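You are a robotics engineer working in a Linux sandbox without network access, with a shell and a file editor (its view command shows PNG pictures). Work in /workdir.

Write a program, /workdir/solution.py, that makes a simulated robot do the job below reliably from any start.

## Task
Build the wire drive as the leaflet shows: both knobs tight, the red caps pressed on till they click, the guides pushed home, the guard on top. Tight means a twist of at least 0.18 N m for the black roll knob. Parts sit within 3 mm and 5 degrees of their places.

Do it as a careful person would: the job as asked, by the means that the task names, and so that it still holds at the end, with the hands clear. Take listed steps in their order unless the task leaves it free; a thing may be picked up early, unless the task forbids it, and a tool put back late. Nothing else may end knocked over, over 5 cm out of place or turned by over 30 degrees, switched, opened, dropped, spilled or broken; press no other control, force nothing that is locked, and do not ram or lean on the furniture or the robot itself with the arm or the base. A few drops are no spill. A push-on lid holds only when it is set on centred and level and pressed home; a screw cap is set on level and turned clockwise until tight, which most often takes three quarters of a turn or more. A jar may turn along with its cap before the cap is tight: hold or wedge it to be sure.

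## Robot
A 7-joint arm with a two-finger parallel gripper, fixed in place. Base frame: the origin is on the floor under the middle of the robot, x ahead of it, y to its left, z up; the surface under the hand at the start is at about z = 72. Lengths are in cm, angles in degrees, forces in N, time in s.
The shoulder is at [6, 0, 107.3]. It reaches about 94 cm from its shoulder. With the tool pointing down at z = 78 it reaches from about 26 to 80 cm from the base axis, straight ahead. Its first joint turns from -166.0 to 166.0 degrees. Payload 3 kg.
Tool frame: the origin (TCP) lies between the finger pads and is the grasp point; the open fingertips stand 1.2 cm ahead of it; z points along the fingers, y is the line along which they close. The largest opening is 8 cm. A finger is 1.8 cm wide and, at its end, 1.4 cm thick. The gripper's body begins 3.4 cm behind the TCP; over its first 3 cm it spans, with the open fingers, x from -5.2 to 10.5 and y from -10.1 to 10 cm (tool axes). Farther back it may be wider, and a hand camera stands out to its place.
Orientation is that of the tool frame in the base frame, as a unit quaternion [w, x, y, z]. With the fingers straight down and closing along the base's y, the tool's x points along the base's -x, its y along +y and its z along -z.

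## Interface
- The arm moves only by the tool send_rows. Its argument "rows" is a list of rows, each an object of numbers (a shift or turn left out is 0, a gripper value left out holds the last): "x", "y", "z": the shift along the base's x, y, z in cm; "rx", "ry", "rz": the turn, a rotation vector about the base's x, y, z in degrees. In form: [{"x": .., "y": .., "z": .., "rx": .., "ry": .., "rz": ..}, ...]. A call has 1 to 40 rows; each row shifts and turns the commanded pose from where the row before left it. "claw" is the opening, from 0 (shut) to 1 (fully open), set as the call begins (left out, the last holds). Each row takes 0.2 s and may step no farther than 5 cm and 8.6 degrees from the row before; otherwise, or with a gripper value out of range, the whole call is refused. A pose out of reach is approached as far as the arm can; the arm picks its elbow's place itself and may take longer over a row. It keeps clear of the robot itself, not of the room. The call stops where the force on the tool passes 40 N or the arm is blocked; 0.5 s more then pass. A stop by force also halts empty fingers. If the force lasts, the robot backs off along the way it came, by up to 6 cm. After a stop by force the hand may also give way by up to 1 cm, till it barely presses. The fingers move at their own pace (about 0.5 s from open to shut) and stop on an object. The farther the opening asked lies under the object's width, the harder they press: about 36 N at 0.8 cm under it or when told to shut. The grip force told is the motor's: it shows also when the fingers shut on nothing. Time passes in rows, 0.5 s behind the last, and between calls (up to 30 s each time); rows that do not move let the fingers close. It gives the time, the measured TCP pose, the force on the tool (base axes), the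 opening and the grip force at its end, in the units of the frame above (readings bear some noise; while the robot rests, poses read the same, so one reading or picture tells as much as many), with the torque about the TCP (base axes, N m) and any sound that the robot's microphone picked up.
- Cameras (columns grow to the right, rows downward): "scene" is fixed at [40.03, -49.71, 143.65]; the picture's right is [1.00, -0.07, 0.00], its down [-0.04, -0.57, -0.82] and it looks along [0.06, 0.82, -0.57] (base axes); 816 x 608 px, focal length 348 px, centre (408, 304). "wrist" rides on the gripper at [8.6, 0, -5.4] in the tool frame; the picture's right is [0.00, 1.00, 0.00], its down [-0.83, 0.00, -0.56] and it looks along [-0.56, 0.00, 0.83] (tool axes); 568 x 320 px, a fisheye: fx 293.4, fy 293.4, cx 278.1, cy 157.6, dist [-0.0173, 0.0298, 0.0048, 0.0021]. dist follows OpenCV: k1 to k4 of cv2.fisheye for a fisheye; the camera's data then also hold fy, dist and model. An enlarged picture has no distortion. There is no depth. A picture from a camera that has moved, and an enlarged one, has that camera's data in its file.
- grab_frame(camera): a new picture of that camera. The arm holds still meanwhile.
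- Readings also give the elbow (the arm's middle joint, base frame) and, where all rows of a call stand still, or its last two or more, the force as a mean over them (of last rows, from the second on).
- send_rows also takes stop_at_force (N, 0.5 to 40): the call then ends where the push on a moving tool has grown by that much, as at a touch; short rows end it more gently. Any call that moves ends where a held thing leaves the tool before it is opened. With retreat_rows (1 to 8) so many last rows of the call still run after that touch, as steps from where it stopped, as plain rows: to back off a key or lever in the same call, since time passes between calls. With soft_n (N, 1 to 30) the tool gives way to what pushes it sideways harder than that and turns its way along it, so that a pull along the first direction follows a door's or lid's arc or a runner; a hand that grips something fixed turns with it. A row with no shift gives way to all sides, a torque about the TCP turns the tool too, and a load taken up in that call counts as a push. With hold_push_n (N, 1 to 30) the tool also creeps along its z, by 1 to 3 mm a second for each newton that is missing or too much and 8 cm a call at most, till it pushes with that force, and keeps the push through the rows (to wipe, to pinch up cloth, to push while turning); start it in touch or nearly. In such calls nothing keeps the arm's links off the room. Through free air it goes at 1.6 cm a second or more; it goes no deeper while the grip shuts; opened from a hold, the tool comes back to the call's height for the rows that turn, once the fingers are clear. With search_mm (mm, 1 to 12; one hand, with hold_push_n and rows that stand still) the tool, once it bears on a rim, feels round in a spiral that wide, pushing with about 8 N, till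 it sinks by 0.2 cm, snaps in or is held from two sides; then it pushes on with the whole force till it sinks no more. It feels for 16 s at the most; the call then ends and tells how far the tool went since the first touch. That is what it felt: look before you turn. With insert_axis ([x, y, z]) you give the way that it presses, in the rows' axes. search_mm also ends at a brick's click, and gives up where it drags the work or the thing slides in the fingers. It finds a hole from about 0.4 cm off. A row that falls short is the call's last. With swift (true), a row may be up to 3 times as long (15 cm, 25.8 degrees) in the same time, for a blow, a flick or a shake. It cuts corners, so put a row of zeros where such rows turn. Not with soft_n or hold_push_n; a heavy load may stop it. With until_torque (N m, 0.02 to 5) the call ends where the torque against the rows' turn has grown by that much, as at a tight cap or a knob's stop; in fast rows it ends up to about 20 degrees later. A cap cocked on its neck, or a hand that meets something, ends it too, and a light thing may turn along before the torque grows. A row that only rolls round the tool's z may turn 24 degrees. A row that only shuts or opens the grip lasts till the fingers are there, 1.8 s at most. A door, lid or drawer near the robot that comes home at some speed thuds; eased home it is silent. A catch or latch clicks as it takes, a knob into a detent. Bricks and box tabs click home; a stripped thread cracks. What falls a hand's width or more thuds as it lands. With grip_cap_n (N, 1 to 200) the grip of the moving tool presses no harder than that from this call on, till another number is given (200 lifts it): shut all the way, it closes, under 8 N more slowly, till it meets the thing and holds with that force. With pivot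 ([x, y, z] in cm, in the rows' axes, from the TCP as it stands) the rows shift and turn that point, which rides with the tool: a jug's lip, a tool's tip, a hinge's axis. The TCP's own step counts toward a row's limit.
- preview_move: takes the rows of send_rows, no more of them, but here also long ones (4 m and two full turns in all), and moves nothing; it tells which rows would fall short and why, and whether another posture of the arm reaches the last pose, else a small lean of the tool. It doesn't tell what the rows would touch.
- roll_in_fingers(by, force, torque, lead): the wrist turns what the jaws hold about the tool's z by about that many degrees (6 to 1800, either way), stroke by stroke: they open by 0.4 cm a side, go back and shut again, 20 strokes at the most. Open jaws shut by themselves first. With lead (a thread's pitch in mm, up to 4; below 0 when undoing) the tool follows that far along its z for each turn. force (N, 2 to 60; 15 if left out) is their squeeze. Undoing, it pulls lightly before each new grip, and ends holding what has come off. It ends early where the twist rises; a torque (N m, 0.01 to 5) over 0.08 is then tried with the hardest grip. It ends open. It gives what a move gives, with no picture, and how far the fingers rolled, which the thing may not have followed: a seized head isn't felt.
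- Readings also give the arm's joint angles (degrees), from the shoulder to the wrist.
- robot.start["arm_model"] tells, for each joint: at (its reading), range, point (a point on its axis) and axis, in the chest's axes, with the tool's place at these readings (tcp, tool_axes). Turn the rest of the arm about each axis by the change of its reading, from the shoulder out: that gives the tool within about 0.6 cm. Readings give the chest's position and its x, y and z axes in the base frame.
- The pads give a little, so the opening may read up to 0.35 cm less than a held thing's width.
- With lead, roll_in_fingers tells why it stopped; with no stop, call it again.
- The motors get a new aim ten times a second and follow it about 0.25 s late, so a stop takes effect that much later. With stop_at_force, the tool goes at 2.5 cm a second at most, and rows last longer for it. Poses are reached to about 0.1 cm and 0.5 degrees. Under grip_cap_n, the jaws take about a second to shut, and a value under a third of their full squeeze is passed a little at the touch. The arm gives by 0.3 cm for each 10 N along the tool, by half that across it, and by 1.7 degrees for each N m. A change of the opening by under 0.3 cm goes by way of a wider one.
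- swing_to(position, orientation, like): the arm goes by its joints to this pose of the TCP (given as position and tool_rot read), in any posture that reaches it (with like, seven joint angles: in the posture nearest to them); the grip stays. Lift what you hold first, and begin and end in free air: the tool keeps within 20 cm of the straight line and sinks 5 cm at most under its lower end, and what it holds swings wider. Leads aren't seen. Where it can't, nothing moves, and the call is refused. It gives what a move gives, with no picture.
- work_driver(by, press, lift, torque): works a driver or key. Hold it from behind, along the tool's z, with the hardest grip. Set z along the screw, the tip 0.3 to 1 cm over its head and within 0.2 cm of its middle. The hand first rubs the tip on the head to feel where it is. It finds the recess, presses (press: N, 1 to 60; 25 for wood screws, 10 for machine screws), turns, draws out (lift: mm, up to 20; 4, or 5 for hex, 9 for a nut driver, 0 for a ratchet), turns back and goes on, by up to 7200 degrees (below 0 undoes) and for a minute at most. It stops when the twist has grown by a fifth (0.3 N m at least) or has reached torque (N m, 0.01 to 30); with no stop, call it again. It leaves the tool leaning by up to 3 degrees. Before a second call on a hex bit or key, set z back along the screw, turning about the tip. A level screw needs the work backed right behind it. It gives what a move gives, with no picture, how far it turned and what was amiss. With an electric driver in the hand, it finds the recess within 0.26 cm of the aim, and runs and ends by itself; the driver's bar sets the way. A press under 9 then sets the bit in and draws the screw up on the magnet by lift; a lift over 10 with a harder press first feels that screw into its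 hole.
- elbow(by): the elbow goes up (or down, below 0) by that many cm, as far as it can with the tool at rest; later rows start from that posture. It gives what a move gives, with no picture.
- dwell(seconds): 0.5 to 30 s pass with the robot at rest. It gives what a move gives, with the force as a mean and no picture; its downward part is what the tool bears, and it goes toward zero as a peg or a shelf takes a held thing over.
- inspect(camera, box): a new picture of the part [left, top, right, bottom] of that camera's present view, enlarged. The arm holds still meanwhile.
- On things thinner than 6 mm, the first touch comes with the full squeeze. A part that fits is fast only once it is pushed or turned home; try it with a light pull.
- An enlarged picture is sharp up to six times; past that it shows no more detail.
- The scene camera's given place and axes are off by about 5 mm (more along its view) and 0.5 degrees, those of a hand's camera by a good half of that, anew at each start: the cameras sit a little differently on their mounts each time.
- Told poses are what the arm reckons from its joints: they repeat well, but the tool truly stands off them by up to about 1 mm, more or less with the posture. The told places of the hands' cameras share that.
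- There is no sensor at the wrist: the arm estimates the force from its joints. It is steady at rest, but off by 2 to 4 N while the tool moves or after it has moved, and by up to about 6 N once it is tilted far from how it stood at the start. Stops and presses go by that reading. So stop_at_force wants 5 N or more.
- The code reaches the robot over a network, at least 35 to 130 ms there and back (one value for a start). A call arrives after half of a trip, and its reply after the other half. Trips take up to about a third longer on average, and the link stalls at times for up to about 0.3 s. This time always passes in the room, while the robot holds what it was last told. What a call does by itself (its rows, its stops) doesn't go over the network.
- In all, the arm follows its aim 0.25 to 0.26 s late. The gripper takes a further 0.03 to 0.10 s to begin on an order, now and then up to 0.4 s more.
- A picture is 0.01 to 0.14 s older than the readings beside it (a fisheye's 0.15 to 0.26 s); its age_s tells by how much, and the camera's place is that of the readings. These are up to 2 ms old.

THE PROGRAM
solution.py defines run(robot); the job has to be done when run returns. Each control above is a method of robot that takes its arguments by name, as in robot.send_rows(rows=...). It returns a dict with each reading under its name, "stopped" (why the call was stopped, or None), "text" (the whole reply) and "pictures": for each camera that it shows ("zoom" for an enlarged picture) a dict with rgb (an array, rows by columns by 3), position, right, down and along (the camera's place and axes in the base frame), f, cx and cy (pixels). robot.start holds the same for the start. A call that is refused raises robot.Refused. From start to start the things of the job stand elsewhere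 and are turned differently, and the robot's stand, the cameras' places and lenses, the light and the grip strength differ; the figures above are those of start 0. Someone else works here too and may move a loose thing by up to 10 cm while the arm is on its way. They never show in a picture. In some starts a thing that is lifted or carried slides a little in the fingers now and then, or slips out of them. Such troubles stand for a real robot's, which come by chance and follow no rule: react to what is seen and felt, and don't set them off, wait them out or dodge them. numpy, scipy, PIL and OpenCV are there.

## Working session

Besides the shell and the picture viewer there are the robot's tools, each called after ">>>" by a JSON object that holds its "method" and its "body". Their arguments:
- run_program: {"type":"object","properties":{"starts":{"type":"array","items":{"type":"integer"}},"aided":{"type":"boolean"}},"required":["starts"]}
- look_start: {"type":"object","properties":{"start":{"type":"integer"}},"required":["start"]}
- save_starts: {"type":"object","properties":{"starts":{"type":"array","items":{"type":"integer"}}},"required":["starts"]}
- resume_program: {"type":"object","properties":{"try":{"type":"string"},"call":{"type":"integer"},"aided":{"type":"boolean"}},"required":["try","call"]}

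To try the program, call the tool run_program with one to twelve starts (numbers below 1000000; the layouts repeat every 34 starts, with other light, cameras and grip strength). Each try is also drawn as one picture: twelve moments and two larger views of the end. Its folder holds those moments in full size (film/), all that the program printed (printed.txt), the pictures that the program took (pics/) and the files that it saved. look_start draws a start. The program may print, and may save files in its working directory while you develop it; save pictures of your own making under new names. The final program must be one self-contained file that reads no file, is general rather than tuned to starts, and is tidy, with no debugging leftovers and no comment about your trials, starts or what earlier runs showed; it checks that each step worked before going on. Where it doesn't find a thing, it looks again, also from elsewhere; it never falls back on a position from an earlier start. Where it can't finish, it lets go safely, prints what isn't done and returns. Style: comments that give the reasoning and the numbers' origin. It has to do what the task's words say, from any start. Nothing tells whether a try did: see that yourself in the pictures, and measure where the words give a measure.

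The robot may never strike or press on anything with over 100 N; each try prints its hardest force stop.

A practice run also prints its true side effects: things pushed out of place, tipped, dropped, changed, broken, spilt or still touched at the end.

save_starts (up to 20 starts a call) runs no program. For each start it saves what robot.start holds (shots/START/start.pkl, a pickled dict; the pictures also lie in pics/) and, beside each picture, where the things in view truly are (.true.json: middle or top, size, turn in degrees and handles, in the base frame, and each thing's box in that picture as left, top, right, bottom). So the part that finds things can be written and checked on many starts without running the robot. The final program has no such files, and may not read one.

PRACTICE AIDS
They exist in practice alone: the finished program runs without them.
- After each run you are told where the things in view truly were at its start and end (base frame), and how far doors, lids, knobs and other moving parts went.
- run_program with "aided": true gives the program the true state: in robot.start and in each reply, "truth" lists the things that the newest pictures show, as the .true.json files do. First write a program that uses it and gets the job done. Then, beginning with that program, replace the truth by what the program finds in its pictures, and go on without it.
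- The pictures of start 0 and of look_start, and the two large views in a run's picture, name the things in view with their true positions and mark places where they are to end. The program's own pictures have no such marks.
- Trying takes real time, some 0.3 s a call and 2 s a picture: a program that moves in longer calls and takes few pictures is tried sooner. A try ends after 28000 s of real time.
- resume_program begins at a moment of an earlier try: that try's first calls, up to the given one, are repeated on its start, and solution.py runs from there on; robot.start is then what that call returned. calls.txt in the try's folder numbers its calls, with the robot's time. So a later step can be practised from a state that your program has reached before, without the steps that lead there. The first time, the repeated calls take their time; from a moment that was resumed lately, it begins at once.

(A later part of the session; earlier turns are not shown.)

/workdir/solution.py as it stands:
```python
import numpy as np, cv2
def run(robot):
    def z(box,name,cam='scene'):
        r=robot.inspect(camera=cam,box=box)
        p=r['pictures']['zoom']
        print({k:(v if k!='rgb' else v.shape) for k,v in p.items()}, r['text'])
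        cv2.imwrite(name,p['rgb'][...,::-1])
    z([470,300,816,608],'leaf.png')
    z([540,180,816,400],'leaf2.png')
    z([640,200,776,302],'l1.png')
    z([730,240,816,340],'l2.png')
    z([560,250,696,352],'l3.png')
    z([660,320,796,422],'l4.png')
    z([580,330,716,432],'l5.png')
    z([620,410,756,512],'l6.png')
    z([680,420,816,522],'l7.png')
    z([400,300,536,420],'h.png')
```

View /workdir/v/a.png

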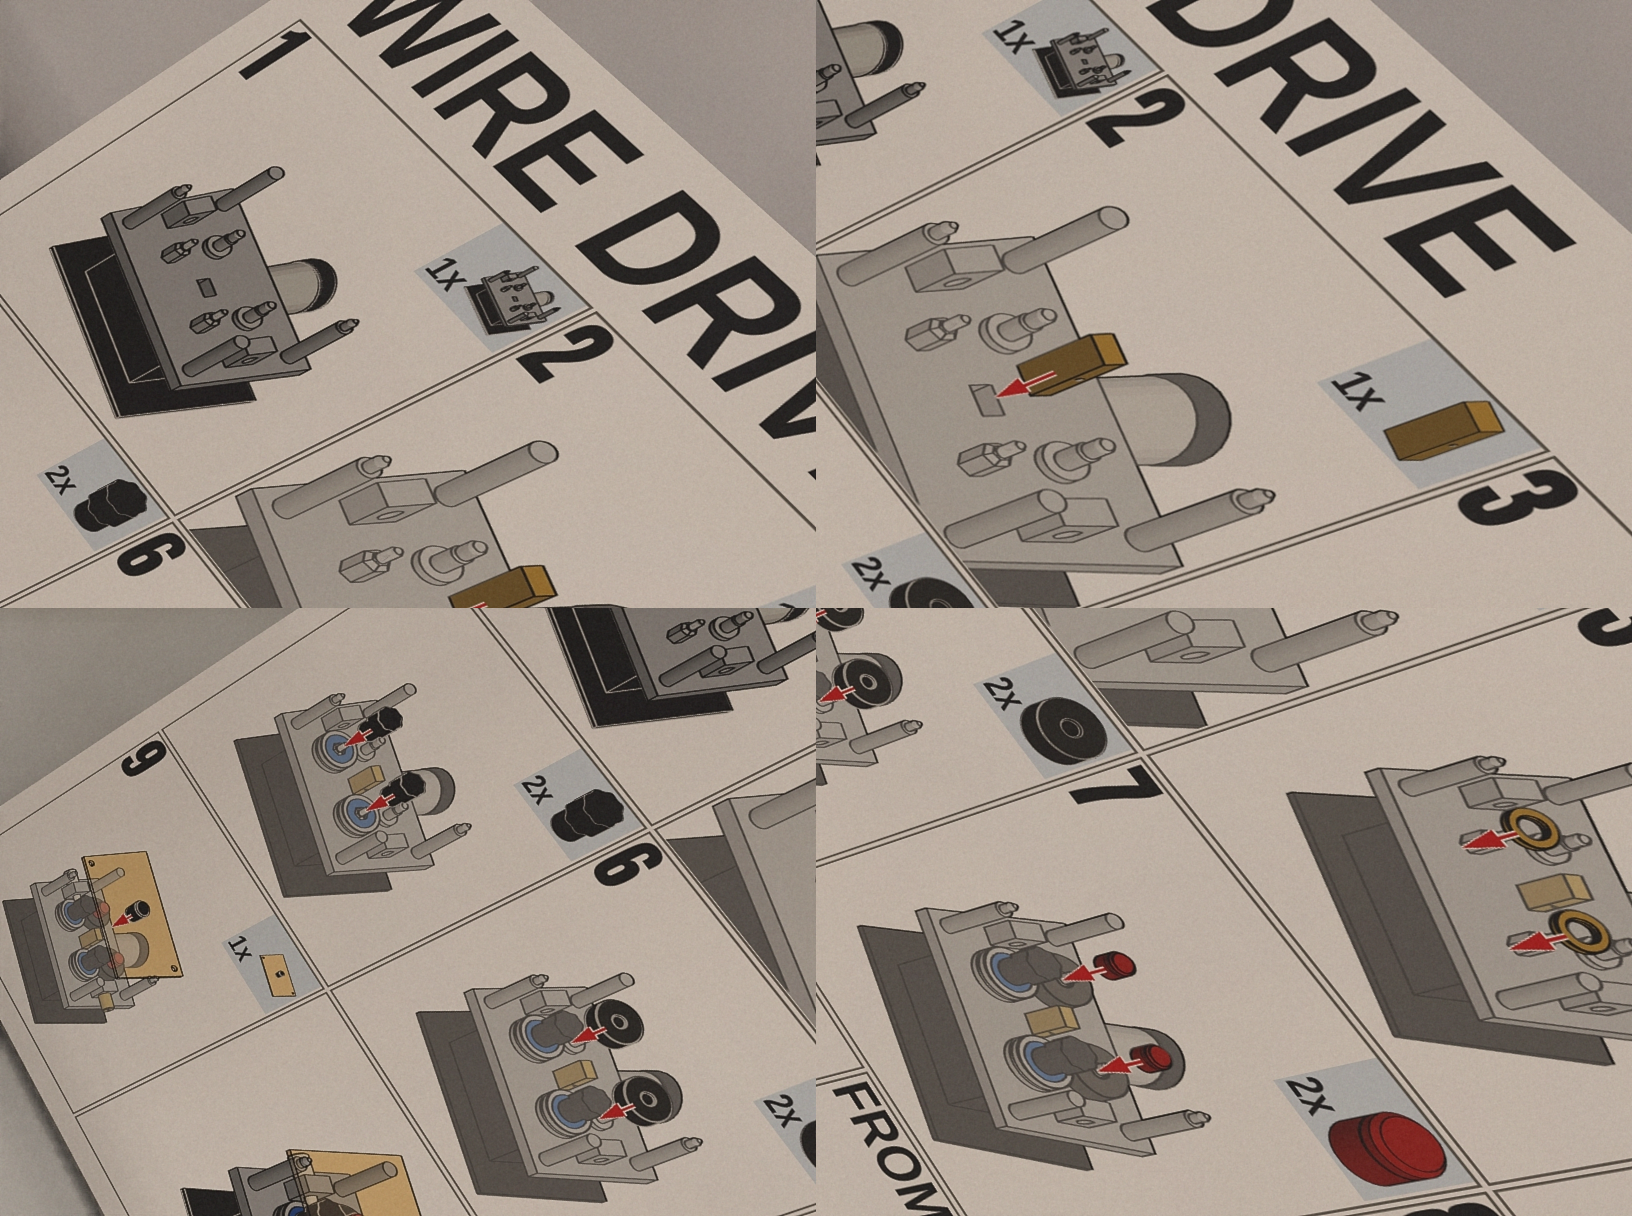

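View /workdir/v/b.png

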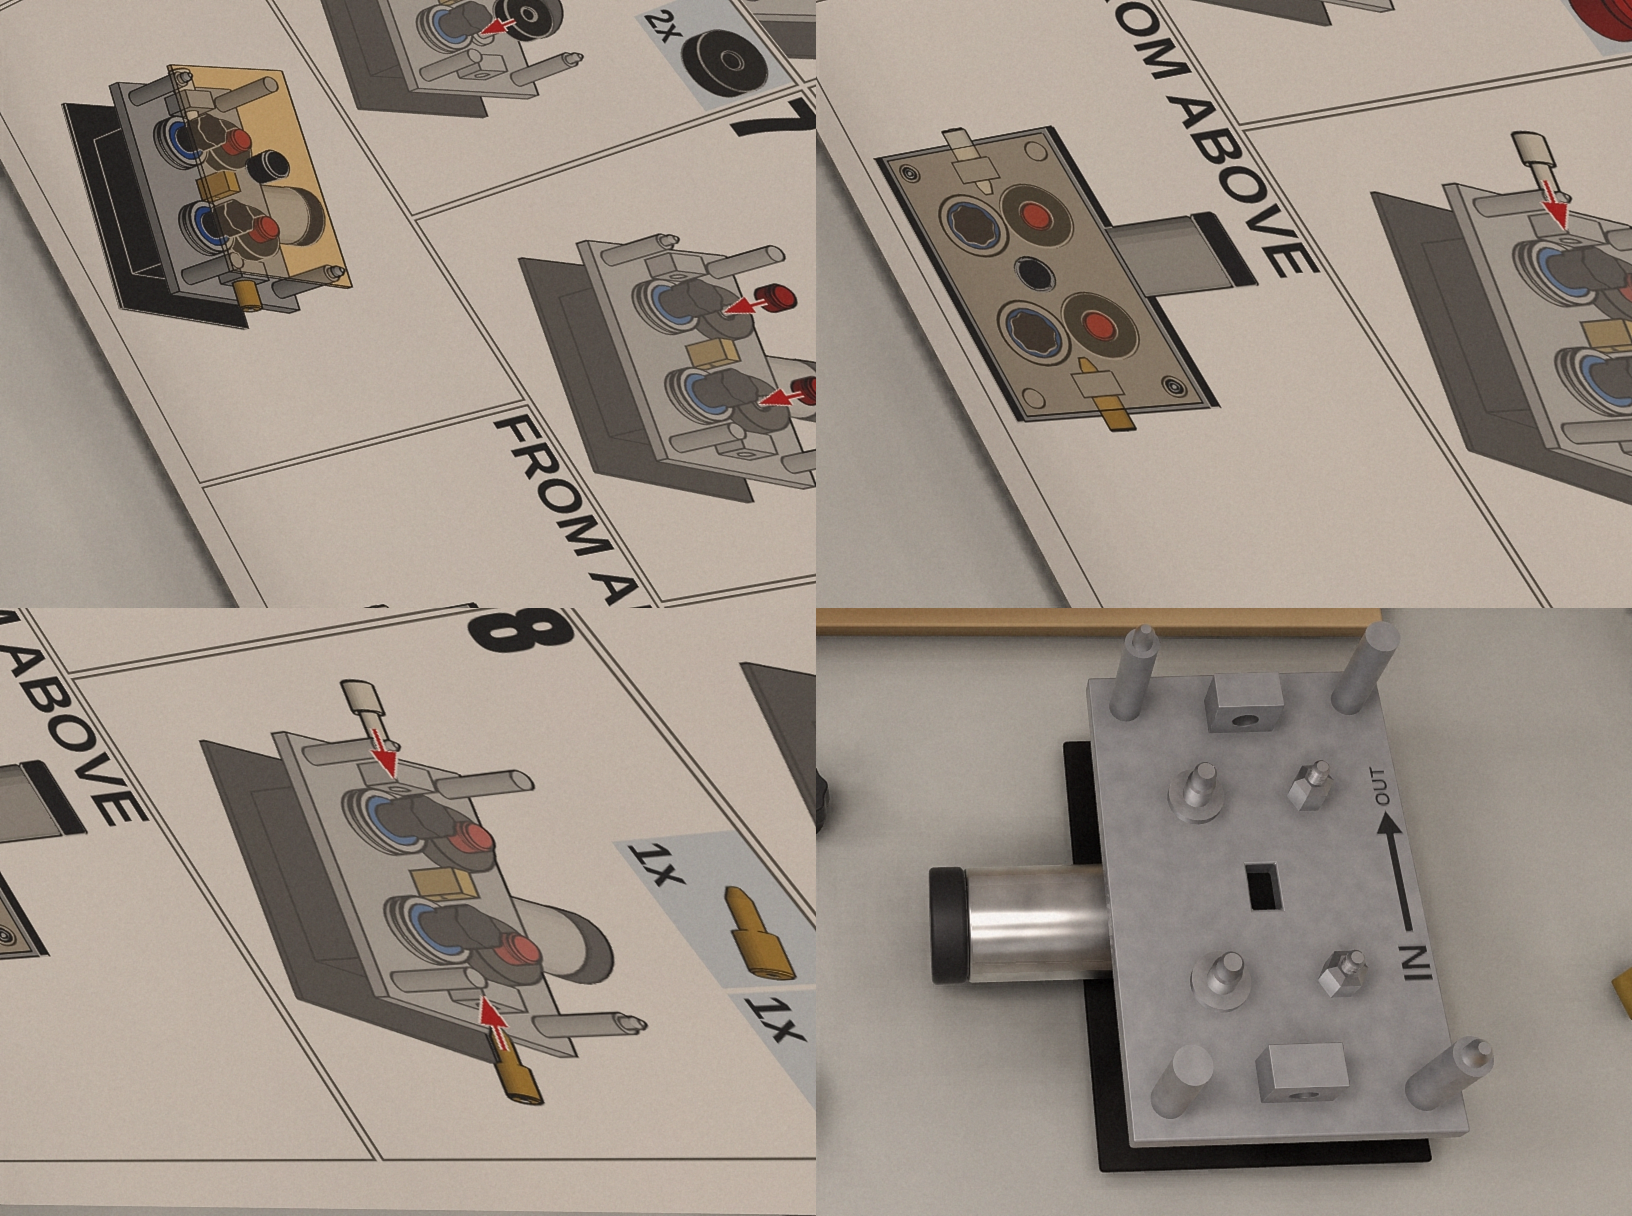

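```bash
cd /workdir; cat > dev/tab.py <<'E'
import json, numpy as np, pickle
from collections import defaultdict
D=defaultdict(list)
for s in range(34):
    th={}
    for c in ['scene','wrist']:
        for t in json.load(open(f'shots/{s}/pics/000_{c}.true.json'))['things']:
            th[(t['name'],tuple(t['centre']))]=t
    d=pickle.load(open(f'shots/{s}/start.pkl','rb'))
    H=[t for t in th.values() if 'housing' in t['name']]
    G=[t for t in th.values() if 'guard' in t['name']]
    print(s,len(th),'tcp',d['position'],'H',H and (H[0]['centre'],H[0]['yaw'], round(np.hypot(H[0]['centre'][0]-6,H[0]['centre'][1]),1)),'G',G and (G[0]['centre'],G[0]['yaw'],round(np.hypot(G[0]['centre'][0]-6,G[0]['centre'][1]),1)))
    for t in th.values(): D[t['name']].append((s,t))
for n,l in D.items():
    r=[np.hypot(t['centre'][0]-6,t['centre'][1]) for s,t in l]
    print(n,len(l),l[0][1]['size'],set(k for s,t in l for k in t),'r',round(min(r),1),round(max(r),1))
    if 'shirt' in n or 'housing' in n: continue
    from collections import Counter
    print('   ',Counter((t['tilt'],t['centre'][2]) for s,t in l))
E
python3 dev/tab.py
```

```text
0 16 tcp [21.26, 49.89, 108.61] H ([55.1, 27.3, 78.1], -44.0, np.float64(56.2)) G ([73.5, 15.7, 75.2], -45.0, np.float64(69.3))
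1 16 tcp [11.29, 53.96, 109.18] H ([46.2, 48.5, 78.1], 41.0, np.float64(63.0)) G ([66.5, 36.1, 75.2], -45.0, np.float64(70.5))
2 16 tcp [31.71, 37.55, 100.71] H ([53.6, 22.1, 78.1], -46.0, np.float64(52.5)) G ([70.0, 11.3, 75.2], -45.0, np.float64(65.0))
3 16 tcp [38.85, 29.0, 107.99] H ([19.6, 57.2, 78.1], -24.0, np.float64(58.8)) G ([41.5, 57.5, 75.2], 0.0, np.float64(67.6))
4 16 tcp [11.3, 40.47, 103.75] H ([22.6, 54.6, 78.1], -2.0, np.float64(57.1)) G ([46.5, 57.5, 75.2], 0.0, np.float64(70.3))
5 16 tcp [27.46, 33.42, 98.93] H ([21.8, 54.2, 78.1], -86.0, np.float64(56.5)) G ([44.1, 62.6, 75.2], -4.0, np.float64(73.3))
6 16 tcp [11.33, 43.39, 104.43] H ([22.9, 59.7, 78.1], 179.0, np.float64(62.0)) G ([47.4, 69.0, 75.2], -1.0, np.float64(80.5))
7 16 tcp [18.4, -40.32, 98.65] H ([55.4, -26.2, 78.1], -92.0, np.float64(55.9)) G ([59.2, -46.6, 75.2], -87.0, np.float64(70.7))
8 16 tcp [8.47, 41.45, 99.31] H ([25.3, 54.6, 78.1], 0.0, np.float64(57.9)) G ([46.5, 57.5, 75.2], 0.0, np.float64(70.3))
9 16 tcp [40.23, 23.16, 104.97] H ([66.9, 32.8, 78.1], 37.0, np.float64(69.2)) G ([88.4, 22.2, 75.2], -42.0, np.float64(85.3))
10 16 tcp [-0.82, 51.41, 107.77] H ([14.3, 59.2, 78.1], -11.0, np.float64(59.8)) G ([37.6, 68.0, 75.2], -2.0, np.float64(75.0))
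11 16 tcp [-12.7, 46.63, 101.18] H ([23.5, 53.6, 78.1], -94.0, np.float64(56.4)) G ([45.1, 54.9, 75.2], -6.0, np.float64(67.4))
12 16 tcp [28.52, 47.28, 105.48] H ([24.0, 53.5, 78.1], 0.0, np.float64(56.4)) G ([47.4, 58.4, 75.2], -2.0, np.float64(71.6))
13 15 tcp [39.3, -16.48, 105.18] H ([60.6, 33.9, 78.1], 65.0, np.float64(64.3)) G ([77.3, 17.4, 75.2], -47.0, np.float64(73.4))
14 16 tcp [39.9, 39.26, 102.92] H ([30.7, 59.1, 78.1], 2.0, np.float64(64.1)) G ([52.4, 62.3, 75.2], 0.0, np.float64(77.7))
15 16 tcp [37.31, 33.53, 108.01] H ([31.1, 64.3, 78.1], -86.0, np.float64(69.0)) G ([51.5, 62.5, 75.2], 0.0, np.float64(77.3))
16 16 tcp [4.69, 44.2, 102.19] H ([50.3, 52.3, 78.1], 116.0, np.float64(68.5)) G ([66.5, 36.1, 75.2], -45.0, np.float64(70.5))
17 15 tcp [41.63, 9.22, 105.04] H ([25.2, 52.8, 78.1], -93.0, np.float64(56.2)) G ([45.6, 56.8, 75.2], 3.0, np.float64(69.2))
18 16 tcp [47.65, 9.18, 100.22] H ([53.5, 29.9, 78.1], -40.0, np.float64(56.1)) G ([75.6, 18.2, 75.2], -54.0, np.float64(71.9))
19 16 tcp [32.22, 36.22, 108.48] H ([25.6, 53.1, 78.1], -94.0, np.float64(56.6)) G ([46.5, 57.1, 75.2], -3.0, np.float64(70.0))
20 16 tcp [8.38, 53.53, 99.38] H ([29.4, 62.3, 78.1], 14.0, np.float64(66.5)) G ([50.0, 63.4, 75.2], 1.0, np.float64(77.2))
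21 16 tcp [39.08, -12.22, 100.77] H ([54.8, 20.9, 78.1], -45.0, np.float64(53.1)) G ([75.5, 8.3, 75.2], -48.0, np.float64(70.0))
22 16 tcp [38.76, 29.2, 99.27] H ([69.1, 34.7, 78.1], -44.0, np.float64(72.0)) G ([89.6, 22.5, 75.2], -45.0, np.float64(86.6))
23 16 tcp [-3.37, 38.52, 102.65] H ([25.6, 65.4, 78.1], 1.0, np.float64(68.3)) G ([47.2, 69.0, 75.2], -1.0, np.float64(80.4))
24 16 tcp [-14.73, 48.84, 102.51] H ([19.5, 71.7, 78.1], -176.0, np.float64(73.0)) G ([39.5, 75.9, 75.2], 8.0, np.float64(83.0))
25 16 tcp [-11.32, 45.21, 107.53] H ([19.0, 58.5, 78.1], 0.0, np.float64(59.9)) G ([41.5, 62.5, 75.2], 0.0, np.float64(71.9))
26 16 tcp [45.66, 23.25, 99.96] H ([26.8, 59.1, 78.1], -89.0, np.float64(62.7)) G ([52.9, 61.3, 75.2], 0.0, np.float64(77.2))
27 16 tcp [17.63, 40.76, 100.32] H ([14.0, 53.5, 78.1], 0.0, np.float64(54.1)) G ([36.5, 57.5, 75.2], 0.0, np.float64(65.1))
28 16 tcp [-14.18, 45.16, 107.02] H ([18.3, 55.9, 78.1], -113.0, np.float64(57.2)) G ([41.2, 59.4, 75.2], 4.0, np.float64(69.0))
29 16 tcp [-7.98, 42.01, 106.88] H ([19.0, 58.5, 78.1], 0.0, np.float64(59.9)) G ([41.5, 62.5, 75.2], 0.0, np.float64(71.9))
30 16 tcp [40.8, 33.51, 105.88] H ([55.0, 42.3, 78.1], -42.0, np.float64(64.7)) G ([71.8, 28.3, 75.2], -46.0, np.float64(71.6))
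31 15 tcp [1.9, 39.81, 109.05] H ([40.6, 56.2, 78.1], -45.0, np.float64(66.0)) G ([59.4, 43.1, 75.2], -45.0, np.float64(68.6))
32 15 tcp [34.63, 14.59, 106.63] H ([61.6, 36.5, 78.1], -45.0, np.float64(66.5)) G ([81.6, 26.0, 75.2], -50.0, np.float64(79.9))
33 16 tcp [36.63, 28.58, 106.58] H ([45.8, 24.5, 78.1], -40.0, np.float64(46.7)) G ([64.9, 13.8, 75.2], -44.0, np.float64(60.5))
wire drive housing 34 [17.0, 17.8, 12.2] {'tilt', 'foot_top_z', 'size', 'name', 'yaw', 'box', 'centre'} r 46.7 73.0
brass thrust washer 68 [2.8, 2.8, 0.4] {'tilt', 'foot_top_z', 'size', 'name', 'yaw', 'box', 'centre'} r 34.6 66.2
    Counter({(0, 74.2): 68})
blue drive roll 68 [4.0, 3.9, 1.2] {'tilt', 'foot_top_z', 'size', 'name', 'yaw', 'box', 'centre'} r 34.4 86.1
    Counter({(0, 72.6): 32, (0, 73.8): 13, (19, 73.2): 9, (21, 73.3): 4, (7, 74.0): 2, (6, 74.0): 2, (23, 73.3): 1, (25, 73.4): 1, (24, 73.4): 1, (18, 73.2): 1, (28, 73.5): 1, (20, 73.2): 1})
black pressure roll 68 [4.0, 4.0, 1.2] {'tilt', 'foot_top_z', 'size', 'name', 'yaw', 'box', 'centre'} r 36.1 79.3
    Counter({(0, 72.6): 43, (0, 73.8): 12, (30, 73.5): 3, (29, 73.5): 2, (8, 73.9): 1, (21, 73.3): 1, (31, 73.5): 1, (9, 74.0): 1, (8, 74.0): 1, (7, 74.0): 1, (24, 73.4): 1, (6, 74.0): 1})
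white inlet guide 34 [1.5, 1.5, 4.3] {'tilt', 'foot_top_z', 'size', 'name', 'yaw', 'box', 'centre'} r 54.6 82.6
    Counter({(90, 73.9): 34})
brass outlet guide 34 [1.5, 1.5, 4.3] {'tilt', 'foot_top_z', 'size', 'name', 'yaw', 'box', 'centre'} r 51.6 77.3
    Counter({(90, 73.9): 34})
brass guide block 34 [1.6, 1.0, 3.8] {'tilt', 'foot_top_z', 'size', 'name', 'yaw', 'box', 'centre'} r 37.1 80.0
    Counter({(0, 73.9): 25, (0, 75.1): 8, (90, 72.5): 1})
amber guard 34 [16.4, 10.4, 2.4] {'tilt', 'foot_top_z', 'size', 'name', 'yaw', 'box', 'centre'} r 60.5 86.6
    Counter({(0, 75.2): 34})
black roll knob 68 [2.6, 2.6, 2.8] {'tilt', 'foot_top_z', 'size', 'name', 'yaw', 'box', 'centre'} r 28.8 83.8
    Counter({(0, 73.4): 39, (0, 74.6): 19, (90, 73.3): 8, (79, 73.2): 1, (155, 73.8): 1})
red axle cap 68 [1.8, 1.8, 1.4] {'tilt', 'foot_top_z', 'size', 'name', 'yaw', 'box', 'centre'} r 39.2 84.0
    Counter({(0, 72.7): 48, (0, 73.9): 13, (180, 72.7): 4, (90, 72.9): 3})
folded blue t-shirt 2 [28.6, 37.2, 2.0] {'tilt', 'foot_top_z', 'size', 'name', 'yaw', 'box', 'centre'} r 62.1 64.4
roll board 17 [17.0, 27.0, 2.6] {'tilt', 'foot_top_z', 'size', 'name', 'yaw', 'box', 'centre'} r 45.7 67.2
    Counter({(0, 73.3): 17})
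guard board 11 [17.0, 27.0, 2.3] {'tilt', 'foot_top_z', 'size', 'name', 'yaw', 'box', 'centre'} r 59.0 72.2
    Counter({(0, 73.1): 11})
```

```bash
cd /workdir; cat > dev/tab2.py <<'E'
import json, numpy as np, pickle
def truth(s):
    th={}
    for c in ['scene','wrist']:
        for t in json.load(open(f'shots/{s}/pics/000_{c}.true.json'))['things']:
            th[(t['name'],tuple(t['centre']))]=t
    return list(th.values())
if __name__=='__main__':
  for s in range(34):
    th=truth(s)
    odd=[(t['name'].split()[0][:3]+t['name'].split()[-1],t['tilt'],t['centre'][2]) for t in th if t['tilt']!=0 and 'let guide' not in t['name']]
    parts=[t for t in th if not any(k in t['name'] for k in ['board','shirt','housing','guard'])]
    P=np.array([t['centre'][:2] for t in parts]); d=np.linalg.norm(P[:,None]-P[None],axis=2)+np.eye(len(P))*99
    i,j=np.unravel_index(d.argmin(),d.shape)
    print(s,len(parts),odd,'| closest',round(d.min(),1),parts[i]['name'],'/',parts[j]['name'])
E
python3 dev/tab2.py
python3 - <<'E'
import pickle,cv2,numpy as np
for g in range(8,34,9):
    ims=[]
    for s in range(g,g+9):
        if s>33: ims.append(np.zeros_like(ims[0])); continue
        d=pickle.load(open(f'/workdir/shots/{s}/start.pkl','rb'))
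        im=cv2.resize(d['pictures']['scene']['rgb'],(612,456),interpolation=cv2.INTER_AREA)
        cv2.putText(im,str(s),(10,30),0,1,(255,0,0),2)
        ims.append(im)
    m=np.vstack([np.hstack(ims[i:i+3]) for i in (0,3,6)])
    cv2.imwrite(f'/workdir/v/m{g}.png',m[...,::-1])
E
```

```text
0 13 [('blaroll', 29, 73.5), ('bluroll', 19, 73.2)] | closest 4.6 red axle cap / black roll knob
1 13 [('blaroll', 8, 73.9)] | closest 6.8 brass thrust washer / blue drive roll
2 13 [('blaknob', 90, 73.3), ('redcap', 180, 72.7)] | closest 5.2 black pressure roll / red axle cap
3 13 [('bluroll', 23, 73.3), ('blaknob', 79, 73.2)] | closest 5.1 brass guide block / red axle cap
4 13 [('bluroll', 21, 73.3), ('blaroll', 30, 73.5)] | closest 4.7 brass outlet guide / red axle cap
5 13 [('blaroll', 21, 73.3)] | closest 4.6 brass thrust washer / brass guide block
6 13 [] | closest 4.4 red axle cap / red axle cap
7 13 [('blaroll', 29, 73.5)] | closest 5.1 black pressure roll / red axle cap
8 13 [('redcap', 90, 72.9)] | closest 4.8 white inlet guide / black roll knob
9 13 [] | closest 4.6 red axle cap / red axle cap
10 13 [('blaroll', 31, 73.5), ('blaknob', 90, 73.3), ('redcap', 180, 72.7)] | closest 5.3 brass guide block / black roll knob
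11 13 [('bluroll', 19, 73.2), ('blaknob', 90, 73.3)] | closest 6.1 white inlet guide / black roll knob
12 13 [('brablock', 90, 72.5)] | closest 6.2 brass thrust washer / black roll knob
13 13 [] | closest 5.3 brass thrust washer / black roll knob
14 13 [('bluroll', 25, 73.4), ('blaknob', 90, 73.3)] | closest 7.6 black pressure roll / red axle cap
15 13 [('bluroll', 7, 74.0), ('bluroll', 21, 73.3)] | closest 5.9 brass thrust washer / blue drive roll
16 13 [('bluroll', 19, 73.2), ('bluroll', 24, 73.4), ('redcap', 180, 72.7)] | closest 5.0 red axle cap / red axle cap
17 13 [('bluroll', 19, 73.2), ('redcap', 180, 72.7)] | closest 6.1 blue drive roll / white inlet guide
18 13 [('blaknob', 155, 73.8)] | closest 5.2 black pressure roll / red axle cap
19 13 [('blaroll', 9, 74.0)] | closest 5.0 brass outlet guide / red axle cap
20 13 [('bluroll', 19, 73.2), ('blaroll', 8, 74.0)] | closest 6.1 white inlet guide / brass guide block
21 13 [('blaroll', 30, 73.5)] | closest 7.5 blue drive roll / blue drive roll
22 13 [('bluroll', 21, 73.3), ('blaroll', 7, 74.0), ('blaknob', 90, 73.3)] | closest 4.6 white inlet guide / brass guide block
23 13 [('bluroll', 21, 73.3), ('redcap', 90, 72.9)] | closest 7.0 brass guide block / black roll knob
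24 13 [('bluroll', 18, 73.2)] | closest 4.6 blue drive roll / red axle cap
25 13 [('bluroll', 28, 73.5), ('blaroll', 30, 73.5)] | closest 6.6 brass guide block / red axle cap
26 13 [('bluroll', 19, 73.2), ('blaknob', 90, 73.3)] | closest 4.9 black pressure roll / red axle cap
27 13 [('bluroll', 19, 73.2), ('blaroll', 24, 73.4), ('bluroll', 7, 74.0), ('redcap', 90, 72.9)] | closest 5.2 black pressure roll / red axle cap
28 13 [('bluroll', 6, 74.0), ('blaroll', 6, 74.0), ('blaknob', 90, 73.3)] | closest 5.4 blue drive roll / black roll knob
29 13 [('bluroll', 6, 74.0), ('bluroll', 20, 73.2)] | closest 4.7 white inlet guide / black roll knob
30 13 [] | closest 5.9 blue drive roll / black roll knob
31 13 [('bluroll', 19, 73.2)] | closest 5.5 brass thrust washer / brass guide block
32 13 [('blaknob', 90, 73.3)] | closest 6.3 black pressure roll / black roll knob
33 13 [('bluroll', 19, 73.2)] | closest 6.1 brass thrust washer / brass guide block
```

View /workdir/v/m8.png

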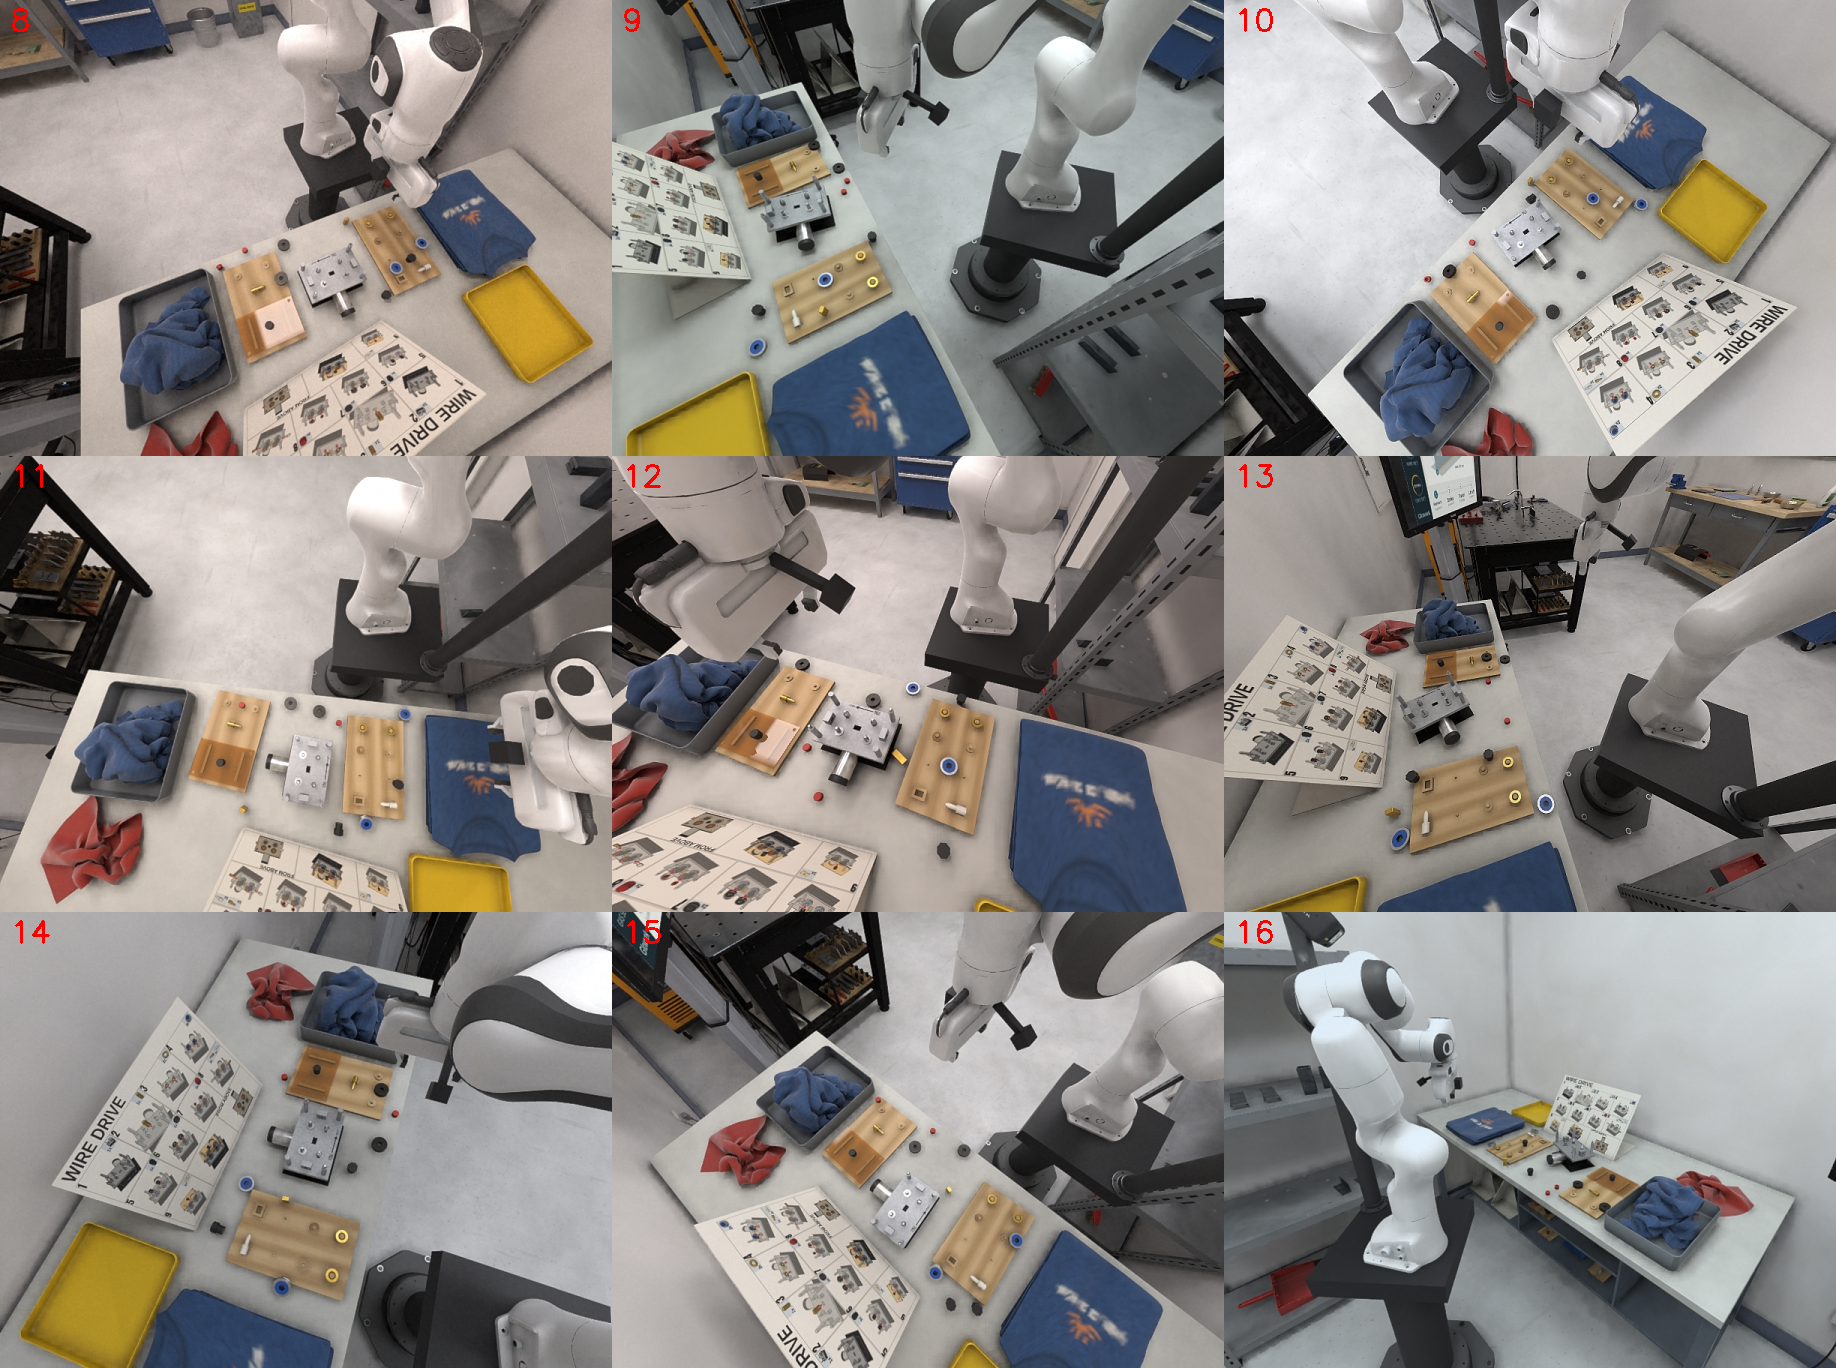

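```bash
cd /workdir; cat > dev/base0.py <<'E'
import numpy as np, cv2, time, pickle
from scipy.spatial.transform import Rotation as Rot
def Rz(a): return Rot.from_euler('z',a,degrees=True).as_matrix()
def Ry(a): return Rot.from_euler('y',a,degrees=True).as_matrix()
def Rx(a): return Rot.from_euler('x',a,degrees=True).as_matrix()
DOWN=np.diag([-1.,1,-1])
def q2R(q): return Rot.from_quat([q[1],q[2],q[3],q[0]]).as_matrix()
def wrap(a): return (a+180)%360-180
CAMP=np.array([8.6,0,-5.4]); CAMA=np.array([-0.562,0,0.827])
def project(c,P):
    P=np.atleast_2d(P)-c['position']
    x,y,z=P@c['right'],P@c['down'],P@c['along']
    if c.get('model')=='fisheye':
        r=np.hypot(x,y)+1e-12; t=np.arctan2(r,z); k=c['dist']
        d=t*(1+k[0]*t**2+k[1]*t**4+k[2]*t**6+k[3]*t**8)/r
        return np.c_[c['cx']+c['f']*x*d,c['cy']+c['fy']*y*d]
    return np.c_[c['cx']+c['f']*x/z,c['cy']+c['f']*y/z]
class Arm:
    def __init__(s,robot):
        s.r=robot; s.take(robot.start); s.n=0; s.wr=None
    def take(s,o):
        if 'position' in o:
            s.o=o; s.p=np.array(o['position'],float); s.R=q2R(o['tool_rot']); s.q=np.array(o['joint angles'])
        return o
    def yaw(s,R=None):
        R=s.R if R is None else R
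        return np.degrees(np.arctan2(-R[0,1],R[1,1]))
    def go(s,p,R=None,step=4.5,**kw):
        R=s.R if R is None else R
        p=np.array(p,float)
        # twist about z chosen to keep joint 7 in range
        az0=np.degrees(np.arctan2(s.p[1],s.p[0]-6)); az1=np.degrees(np.arctan2(p[1],p[0]-6))
        y0=s.yaw(); y1=s.yaw(R)
        u0=az0+45+wrap(y0-az0-45); u1=az1+45+wrap(y1-az1-45)
        T0=Rz(-y0)@s.R; T1=Rz(-y1)@R
        dv=Rot.from_matrix(T1@T0.T).as_rotvec()
        n=int(max(1,np.ceil(np.linalg.norm(p-s.p)/step),np.ceil((abs(u1-u0)+np.degrees(np.linalg.norm(dv)))/8.3)))
        rows=[];Rp=s.R
        for i in range(1,n+1):
            f=i/n; Ri=Rz(u0+f*(u1-u0))@Rot.from_rotvec(dv*f).as_matrix()@T0
            rv=Rot.from_matrix(Ri@Rp.T).as_rotvec(degrees=True); Rp=Ri; d=(p-s.p)/n
            rows.append(dict(x=d[0],y=d[1],z=d[2],rx=rv[0],ry=rv[1],rz=rv[2]))
        rows=[{k:float(v) for k,v in r.items()} for r in rows]
        for i in range(0,n,40): o=s.take(s.r.send_rows(rows=rows[i:i+40],**kw))
        print('go',np.round(p,2),'err',np.round(s.p-p,2),np.round(Rot.from_matrix(s.R@R.T).as_rotvec(degrees=True),2),o['stopped'],s.q,list(o.get('pictures',{})))
        return o
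    def wcam(s):
        c=dict(s.r.start['pictures']['wrist']); c.pop('rgb')
        R0=q2R(s.r.start['tool_rot']); p0=np.array(s.r.start['position'])
        M=s.R@R0.T
        c['position']=s.p+M@(c['position']-p0)
        for k in('right','down','along'): c[k]=M@c[k]
        return c
    def zoom(s,cam,P,rad,name):
        c=s.wcam() if cam=='wrist' else s.r.start['pictures']['scene']
        W,H=(568,320) if cam=='wrist' else (816,608)
        u=project(c,P)[0]; h=c['f']*rad/np.linalg.norm(P-c['position']); w=h*W/H
        box=[float(v) for v in (max(0,u[0]-w),max(0,u[1]-h),min(W,u[0]+w),min(H,u[1]+h))]
        o=s.r.inspect(camera=cam,box=box); z=o['pictures']['zoom']
        print(name,np.round(box),z['rgb'].shape,z['f'],z['cx'],z['cy'],o['text'])
        cv2.imwrite(name+'.png',z['rgb'][...,::-1])
        z=dict(z); z['tcp']=s.p.copy(); z['R']=s.R.copy(); z['q']=s.q.copy()
        pickle.dump(z,open(name+'.pkl','wb'))
        return z
    def aim(s,P,R,dist):
        return s.go(np.array(P)-R@(CAMP+dist*CAMA),R)
E
cat > dev/e1.py <<'E'
def run(robot):
    a=Arm(robot); T=robot.start['truth']; print(type(T),T if isinstance(T,dict) else T[:2])
    T=T['things'] if isinstance(T,dict) else T
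    H=[t for t in T if 'housing' in t['name']][0]
    c=np.array(H['centre']); c[2]=80
    az=np.degrees(np.arctan2(c[1],c[0]-6))
    t0=time.time()
    for i,dy in enumerate([-90,0,90,180]):
        R=Rz(az+dy)@DOWN
        o=a.aim(c,R,26)
        if i==0: print(o['text'],o.keys())
        a.zoom('wrist',c,10,f'h{i}')
        a.zoom('scene',a.p+[0,0,5],13,f'hand{i}')
        print('t',time.time()-t0,a.o['t'])
    i=0
    for t in T:
        if any(k in t['name'] for k in ['housing','shirt','board']): continue
        c=np.array(t['centre']); az=np.degrees(np.arctan2(c[1],c[0]-6))
        R=Rz(az)@DOWN
        a.aim(c,R,25)
        a.zoom('wrist',c,2.5 if 'guard' not in t['name'] else 9,f'p{i:02d}'); i+=1
        print('t',time.time()-t0,a.o['t'])
E
cat dev/base0.py dev/e1.py > solution.py
```

```text
(no output)
```

>>> {"method": "run_program", "body": {"starts": [2], "aided": true}}

```text
start 2: the program ran to its end; ended at 50 s after 40 calls; force stops 0; side effects: none; picture: runs/005_start2/film.png
truly, at the start (base frame, cm): wire drive housing middle [53.6, 22.1, 78.1], turned -46.0 degrees; brass thrust washer middle [21.4, 34.3, 74.2], turned -48.0 degrees; blue drive roll middle [39.3, 17.1, 72.6], turned 117.0 degrees; black pressure roll middle [43.8, 5.6, 72.6], turned 100.0 degrees; brass thrust washer middle [27.0, 28.1, 74.2], turned -48.0 degrees; blue drive roll middle [60.3, 35.0, 72.6], turned -47.0 degrees; black pressure roll middle [54.2, -5.9, 72.6], turned -80.0 degrees; white inlet guide middle [36.5, 47.5, 73.9], turned 42.0 degrees; brass outlet guide middle [62.2, 3.7, 73.9], turned -135.0 degrees; brass guide block middle [42.8, 56.6, 73.9], turned 59.0 degrees; amber guard middle [70.0, 11.3, 75.2], turned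 -45.0 degrees; black roll knob middle [42.6, 37.2, 74.6], turned -19.0 degrees; red axle cap middle [58.1, -11.6, 72.7], turned -140.0 degrees; black roll knob middle [31.9, 21.4, 73.3], turned -139.0 degrees; red axle cap middle [48.6, 7.6, 72.7], turned 37.0 degrees; roll board middle [31.6, 37.9, 73.3], turned -48.0 degrees
truly, at the end (base frame, cm): wire drive housing middle [53.6, 22.1, 78.1], turned -46.0 degrees; brass thrust washer middle [21.4, 34.3, 74.2], turned -48.0 degrees; blue drive roll middle [39.3, 17.1, 72.6], turned 117.0 degrees; black pressure roll middle [43.8, 5.6, 72.6], turned 100.0 degrees; brass thrust washer middle [27.0, 28.1, 74.2], turned -48.0 degrees; blue drive roll middle [60.3, 35.0, 72.6], turned -47.0 degrees; black pressure roll middle [54.2, -5.9, 72.6], turned -80.0 degrees; white inlet guide middle [36.5, 47.5, 73.9], turned 42.0 degrees; brass outlet guide middle [62.2, 3.7, 73.9], turned -135.0 degrees; brass guide block middle [42.8, 56.6, 73.9], turned 59.0 degrees; amber guard middle [70.0, 11.3, 75.2], turned -45.0 degrees; black roll knob middle [42.6, 37.2, 74.6], turned -19.0 degrees; red axle cap middle [58.1, -11.6, 72.7], turned -140.0 degrees; black roll knob middle [31.9, 21.4, 73.3], turned -139.0 degrees; red axle cap middle [48.6, 7.6, 72.7], turned 37.0 degrees; guard board middle [65.1, 6.4, 73.1], turned -45.0 degrees
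364624 20.4
go [55.72 32.05 87.87] err [ 0.12 -0.06 -0.06] [0.16 0.28 0.08] None [-11.   32.   45.3 116.6 -32.1  44.4  20.8] []
p04 [225. 129. 329. 188.] (568, 568, 3) 1571.5 290.5 279.9 5.36 times; it has an f, cx and cy of its own
t 28.222288370132446 22.9
go [48.79 -5.24 87.87] err [-0.03 -0.02  0.1 ] [0.13 0.22 0.33] None [-49.    1.8  41.6 150.5  -2.3  28.3   1.2] []
p05 [224. 129. 328. 188.] (568, 568, 3) 1585.2 294.4 279.2 5.40 times; it has an f, cx and cy of its own
t 30.678502798080444 25.5
go [33.56 42.91 89.18] err [ 0.01 -0.02 -0.05] [ 0.01 -0.26 -0.17] None [ -3.6  20.9  59.5 134.2 -29.8  38.7  21.2] []
p06 [226. 129. 330. 187.] (568, 568, 3) 1573.4 285.9 281.0 5.36 times; it has an f, cx and cy of its own
t 34.11246299743652 29.3
go [56.76  3.34 89.18] err [-0.   -0.   -0.02] [ 0.24 -0.22  0.13] None [-43.9  14.8  46.6 135.4 -18.3  35.5  12.8] []
p07 [224. 128. 328. 187.] (568, 568, 3) 1575.4 296.8 284.9 5.37 times; it has an f, cx and cy of its own
t 36.95690846443176 33.0
go [39.83 52.03 89.18] err [-0.08  0.08 -0.05] [-0.52  0.24  0.  ] None [ 11.2  38.3  50.6 108.9 -37.7  51.8  23.8] []
p08 [223. 131. 328. 189.] (568, 568, 3) 1577.3 297.9 270.8 5.38 times; it has an f, cx and cy of its own
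t 40.042173862457275 36.0
go [64.63 10.35 90.48] err [ 0.08 -0.1  -0.02] [ 0.26 -0.32 -0.26] None [-30.1  27.1  41.8 116.4 -25.1  45.1  16.7] []
p09 [ 90.  51. 466. 262.] (568, 568, 3) 360.0 284.9 285.7 1.23 times; it has an f, cx and cy of its own
t 42.74804186820984 38.9
go [38.78 33.32 89.87] err [ 0.03 -0.05  0.06] [-0.19  0.17 -0.18] None [-24.5  10.   68.3 143.  -16.5  34.5  11.9] []
p10 [226. 129. 329. 188.] (568, 568, 3) 1581.3 287.3 278.1 5.39 times; it has an f, cx and cy of its own
t 45.389795541763306 41.9
go [ 52.78 -10.42  87.98] err [ 0.01 -0.07 -0.03] [-0.03 -0.23  0.04] None [-58.6  11.1  44.4 141.4 -15.   31.3  10.6] []
p11 [225. 128. 329. 187.] (568, 568, 3) 1573.4 288.0 285.6 5.36 times; it has an f, cx and cy of its own
t 47.929664850234985 44.9
go [27.7  17.93 88.57] err [0.   0.   0.02] [-0.11 -0.04  0.2 ] None [ -1.8 -35.9  57.1 173.7  50.5  39.6 -33.3] []
p12 [225. 129. 329. 187.] (568, 568, 3) 1579.3 291.9 281.3 5.38 times; it has an f, cx and cy of its own
t 50.38686680793762 47.4
go [43.23  6.64 87.98] err [-0.12  0.11 -0.02] [-0.11 -0.01 -0.02] None [-49.  -12.6  64.5 159.5  24.5  28.1 -17. ] []
p13 [223. 130. 327. 189.] (568, 568, 3) 1579.3 298.2 274.6 5.38 times; it has an f, cx and cy of its own
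t 52.61122703552246 49.8
```

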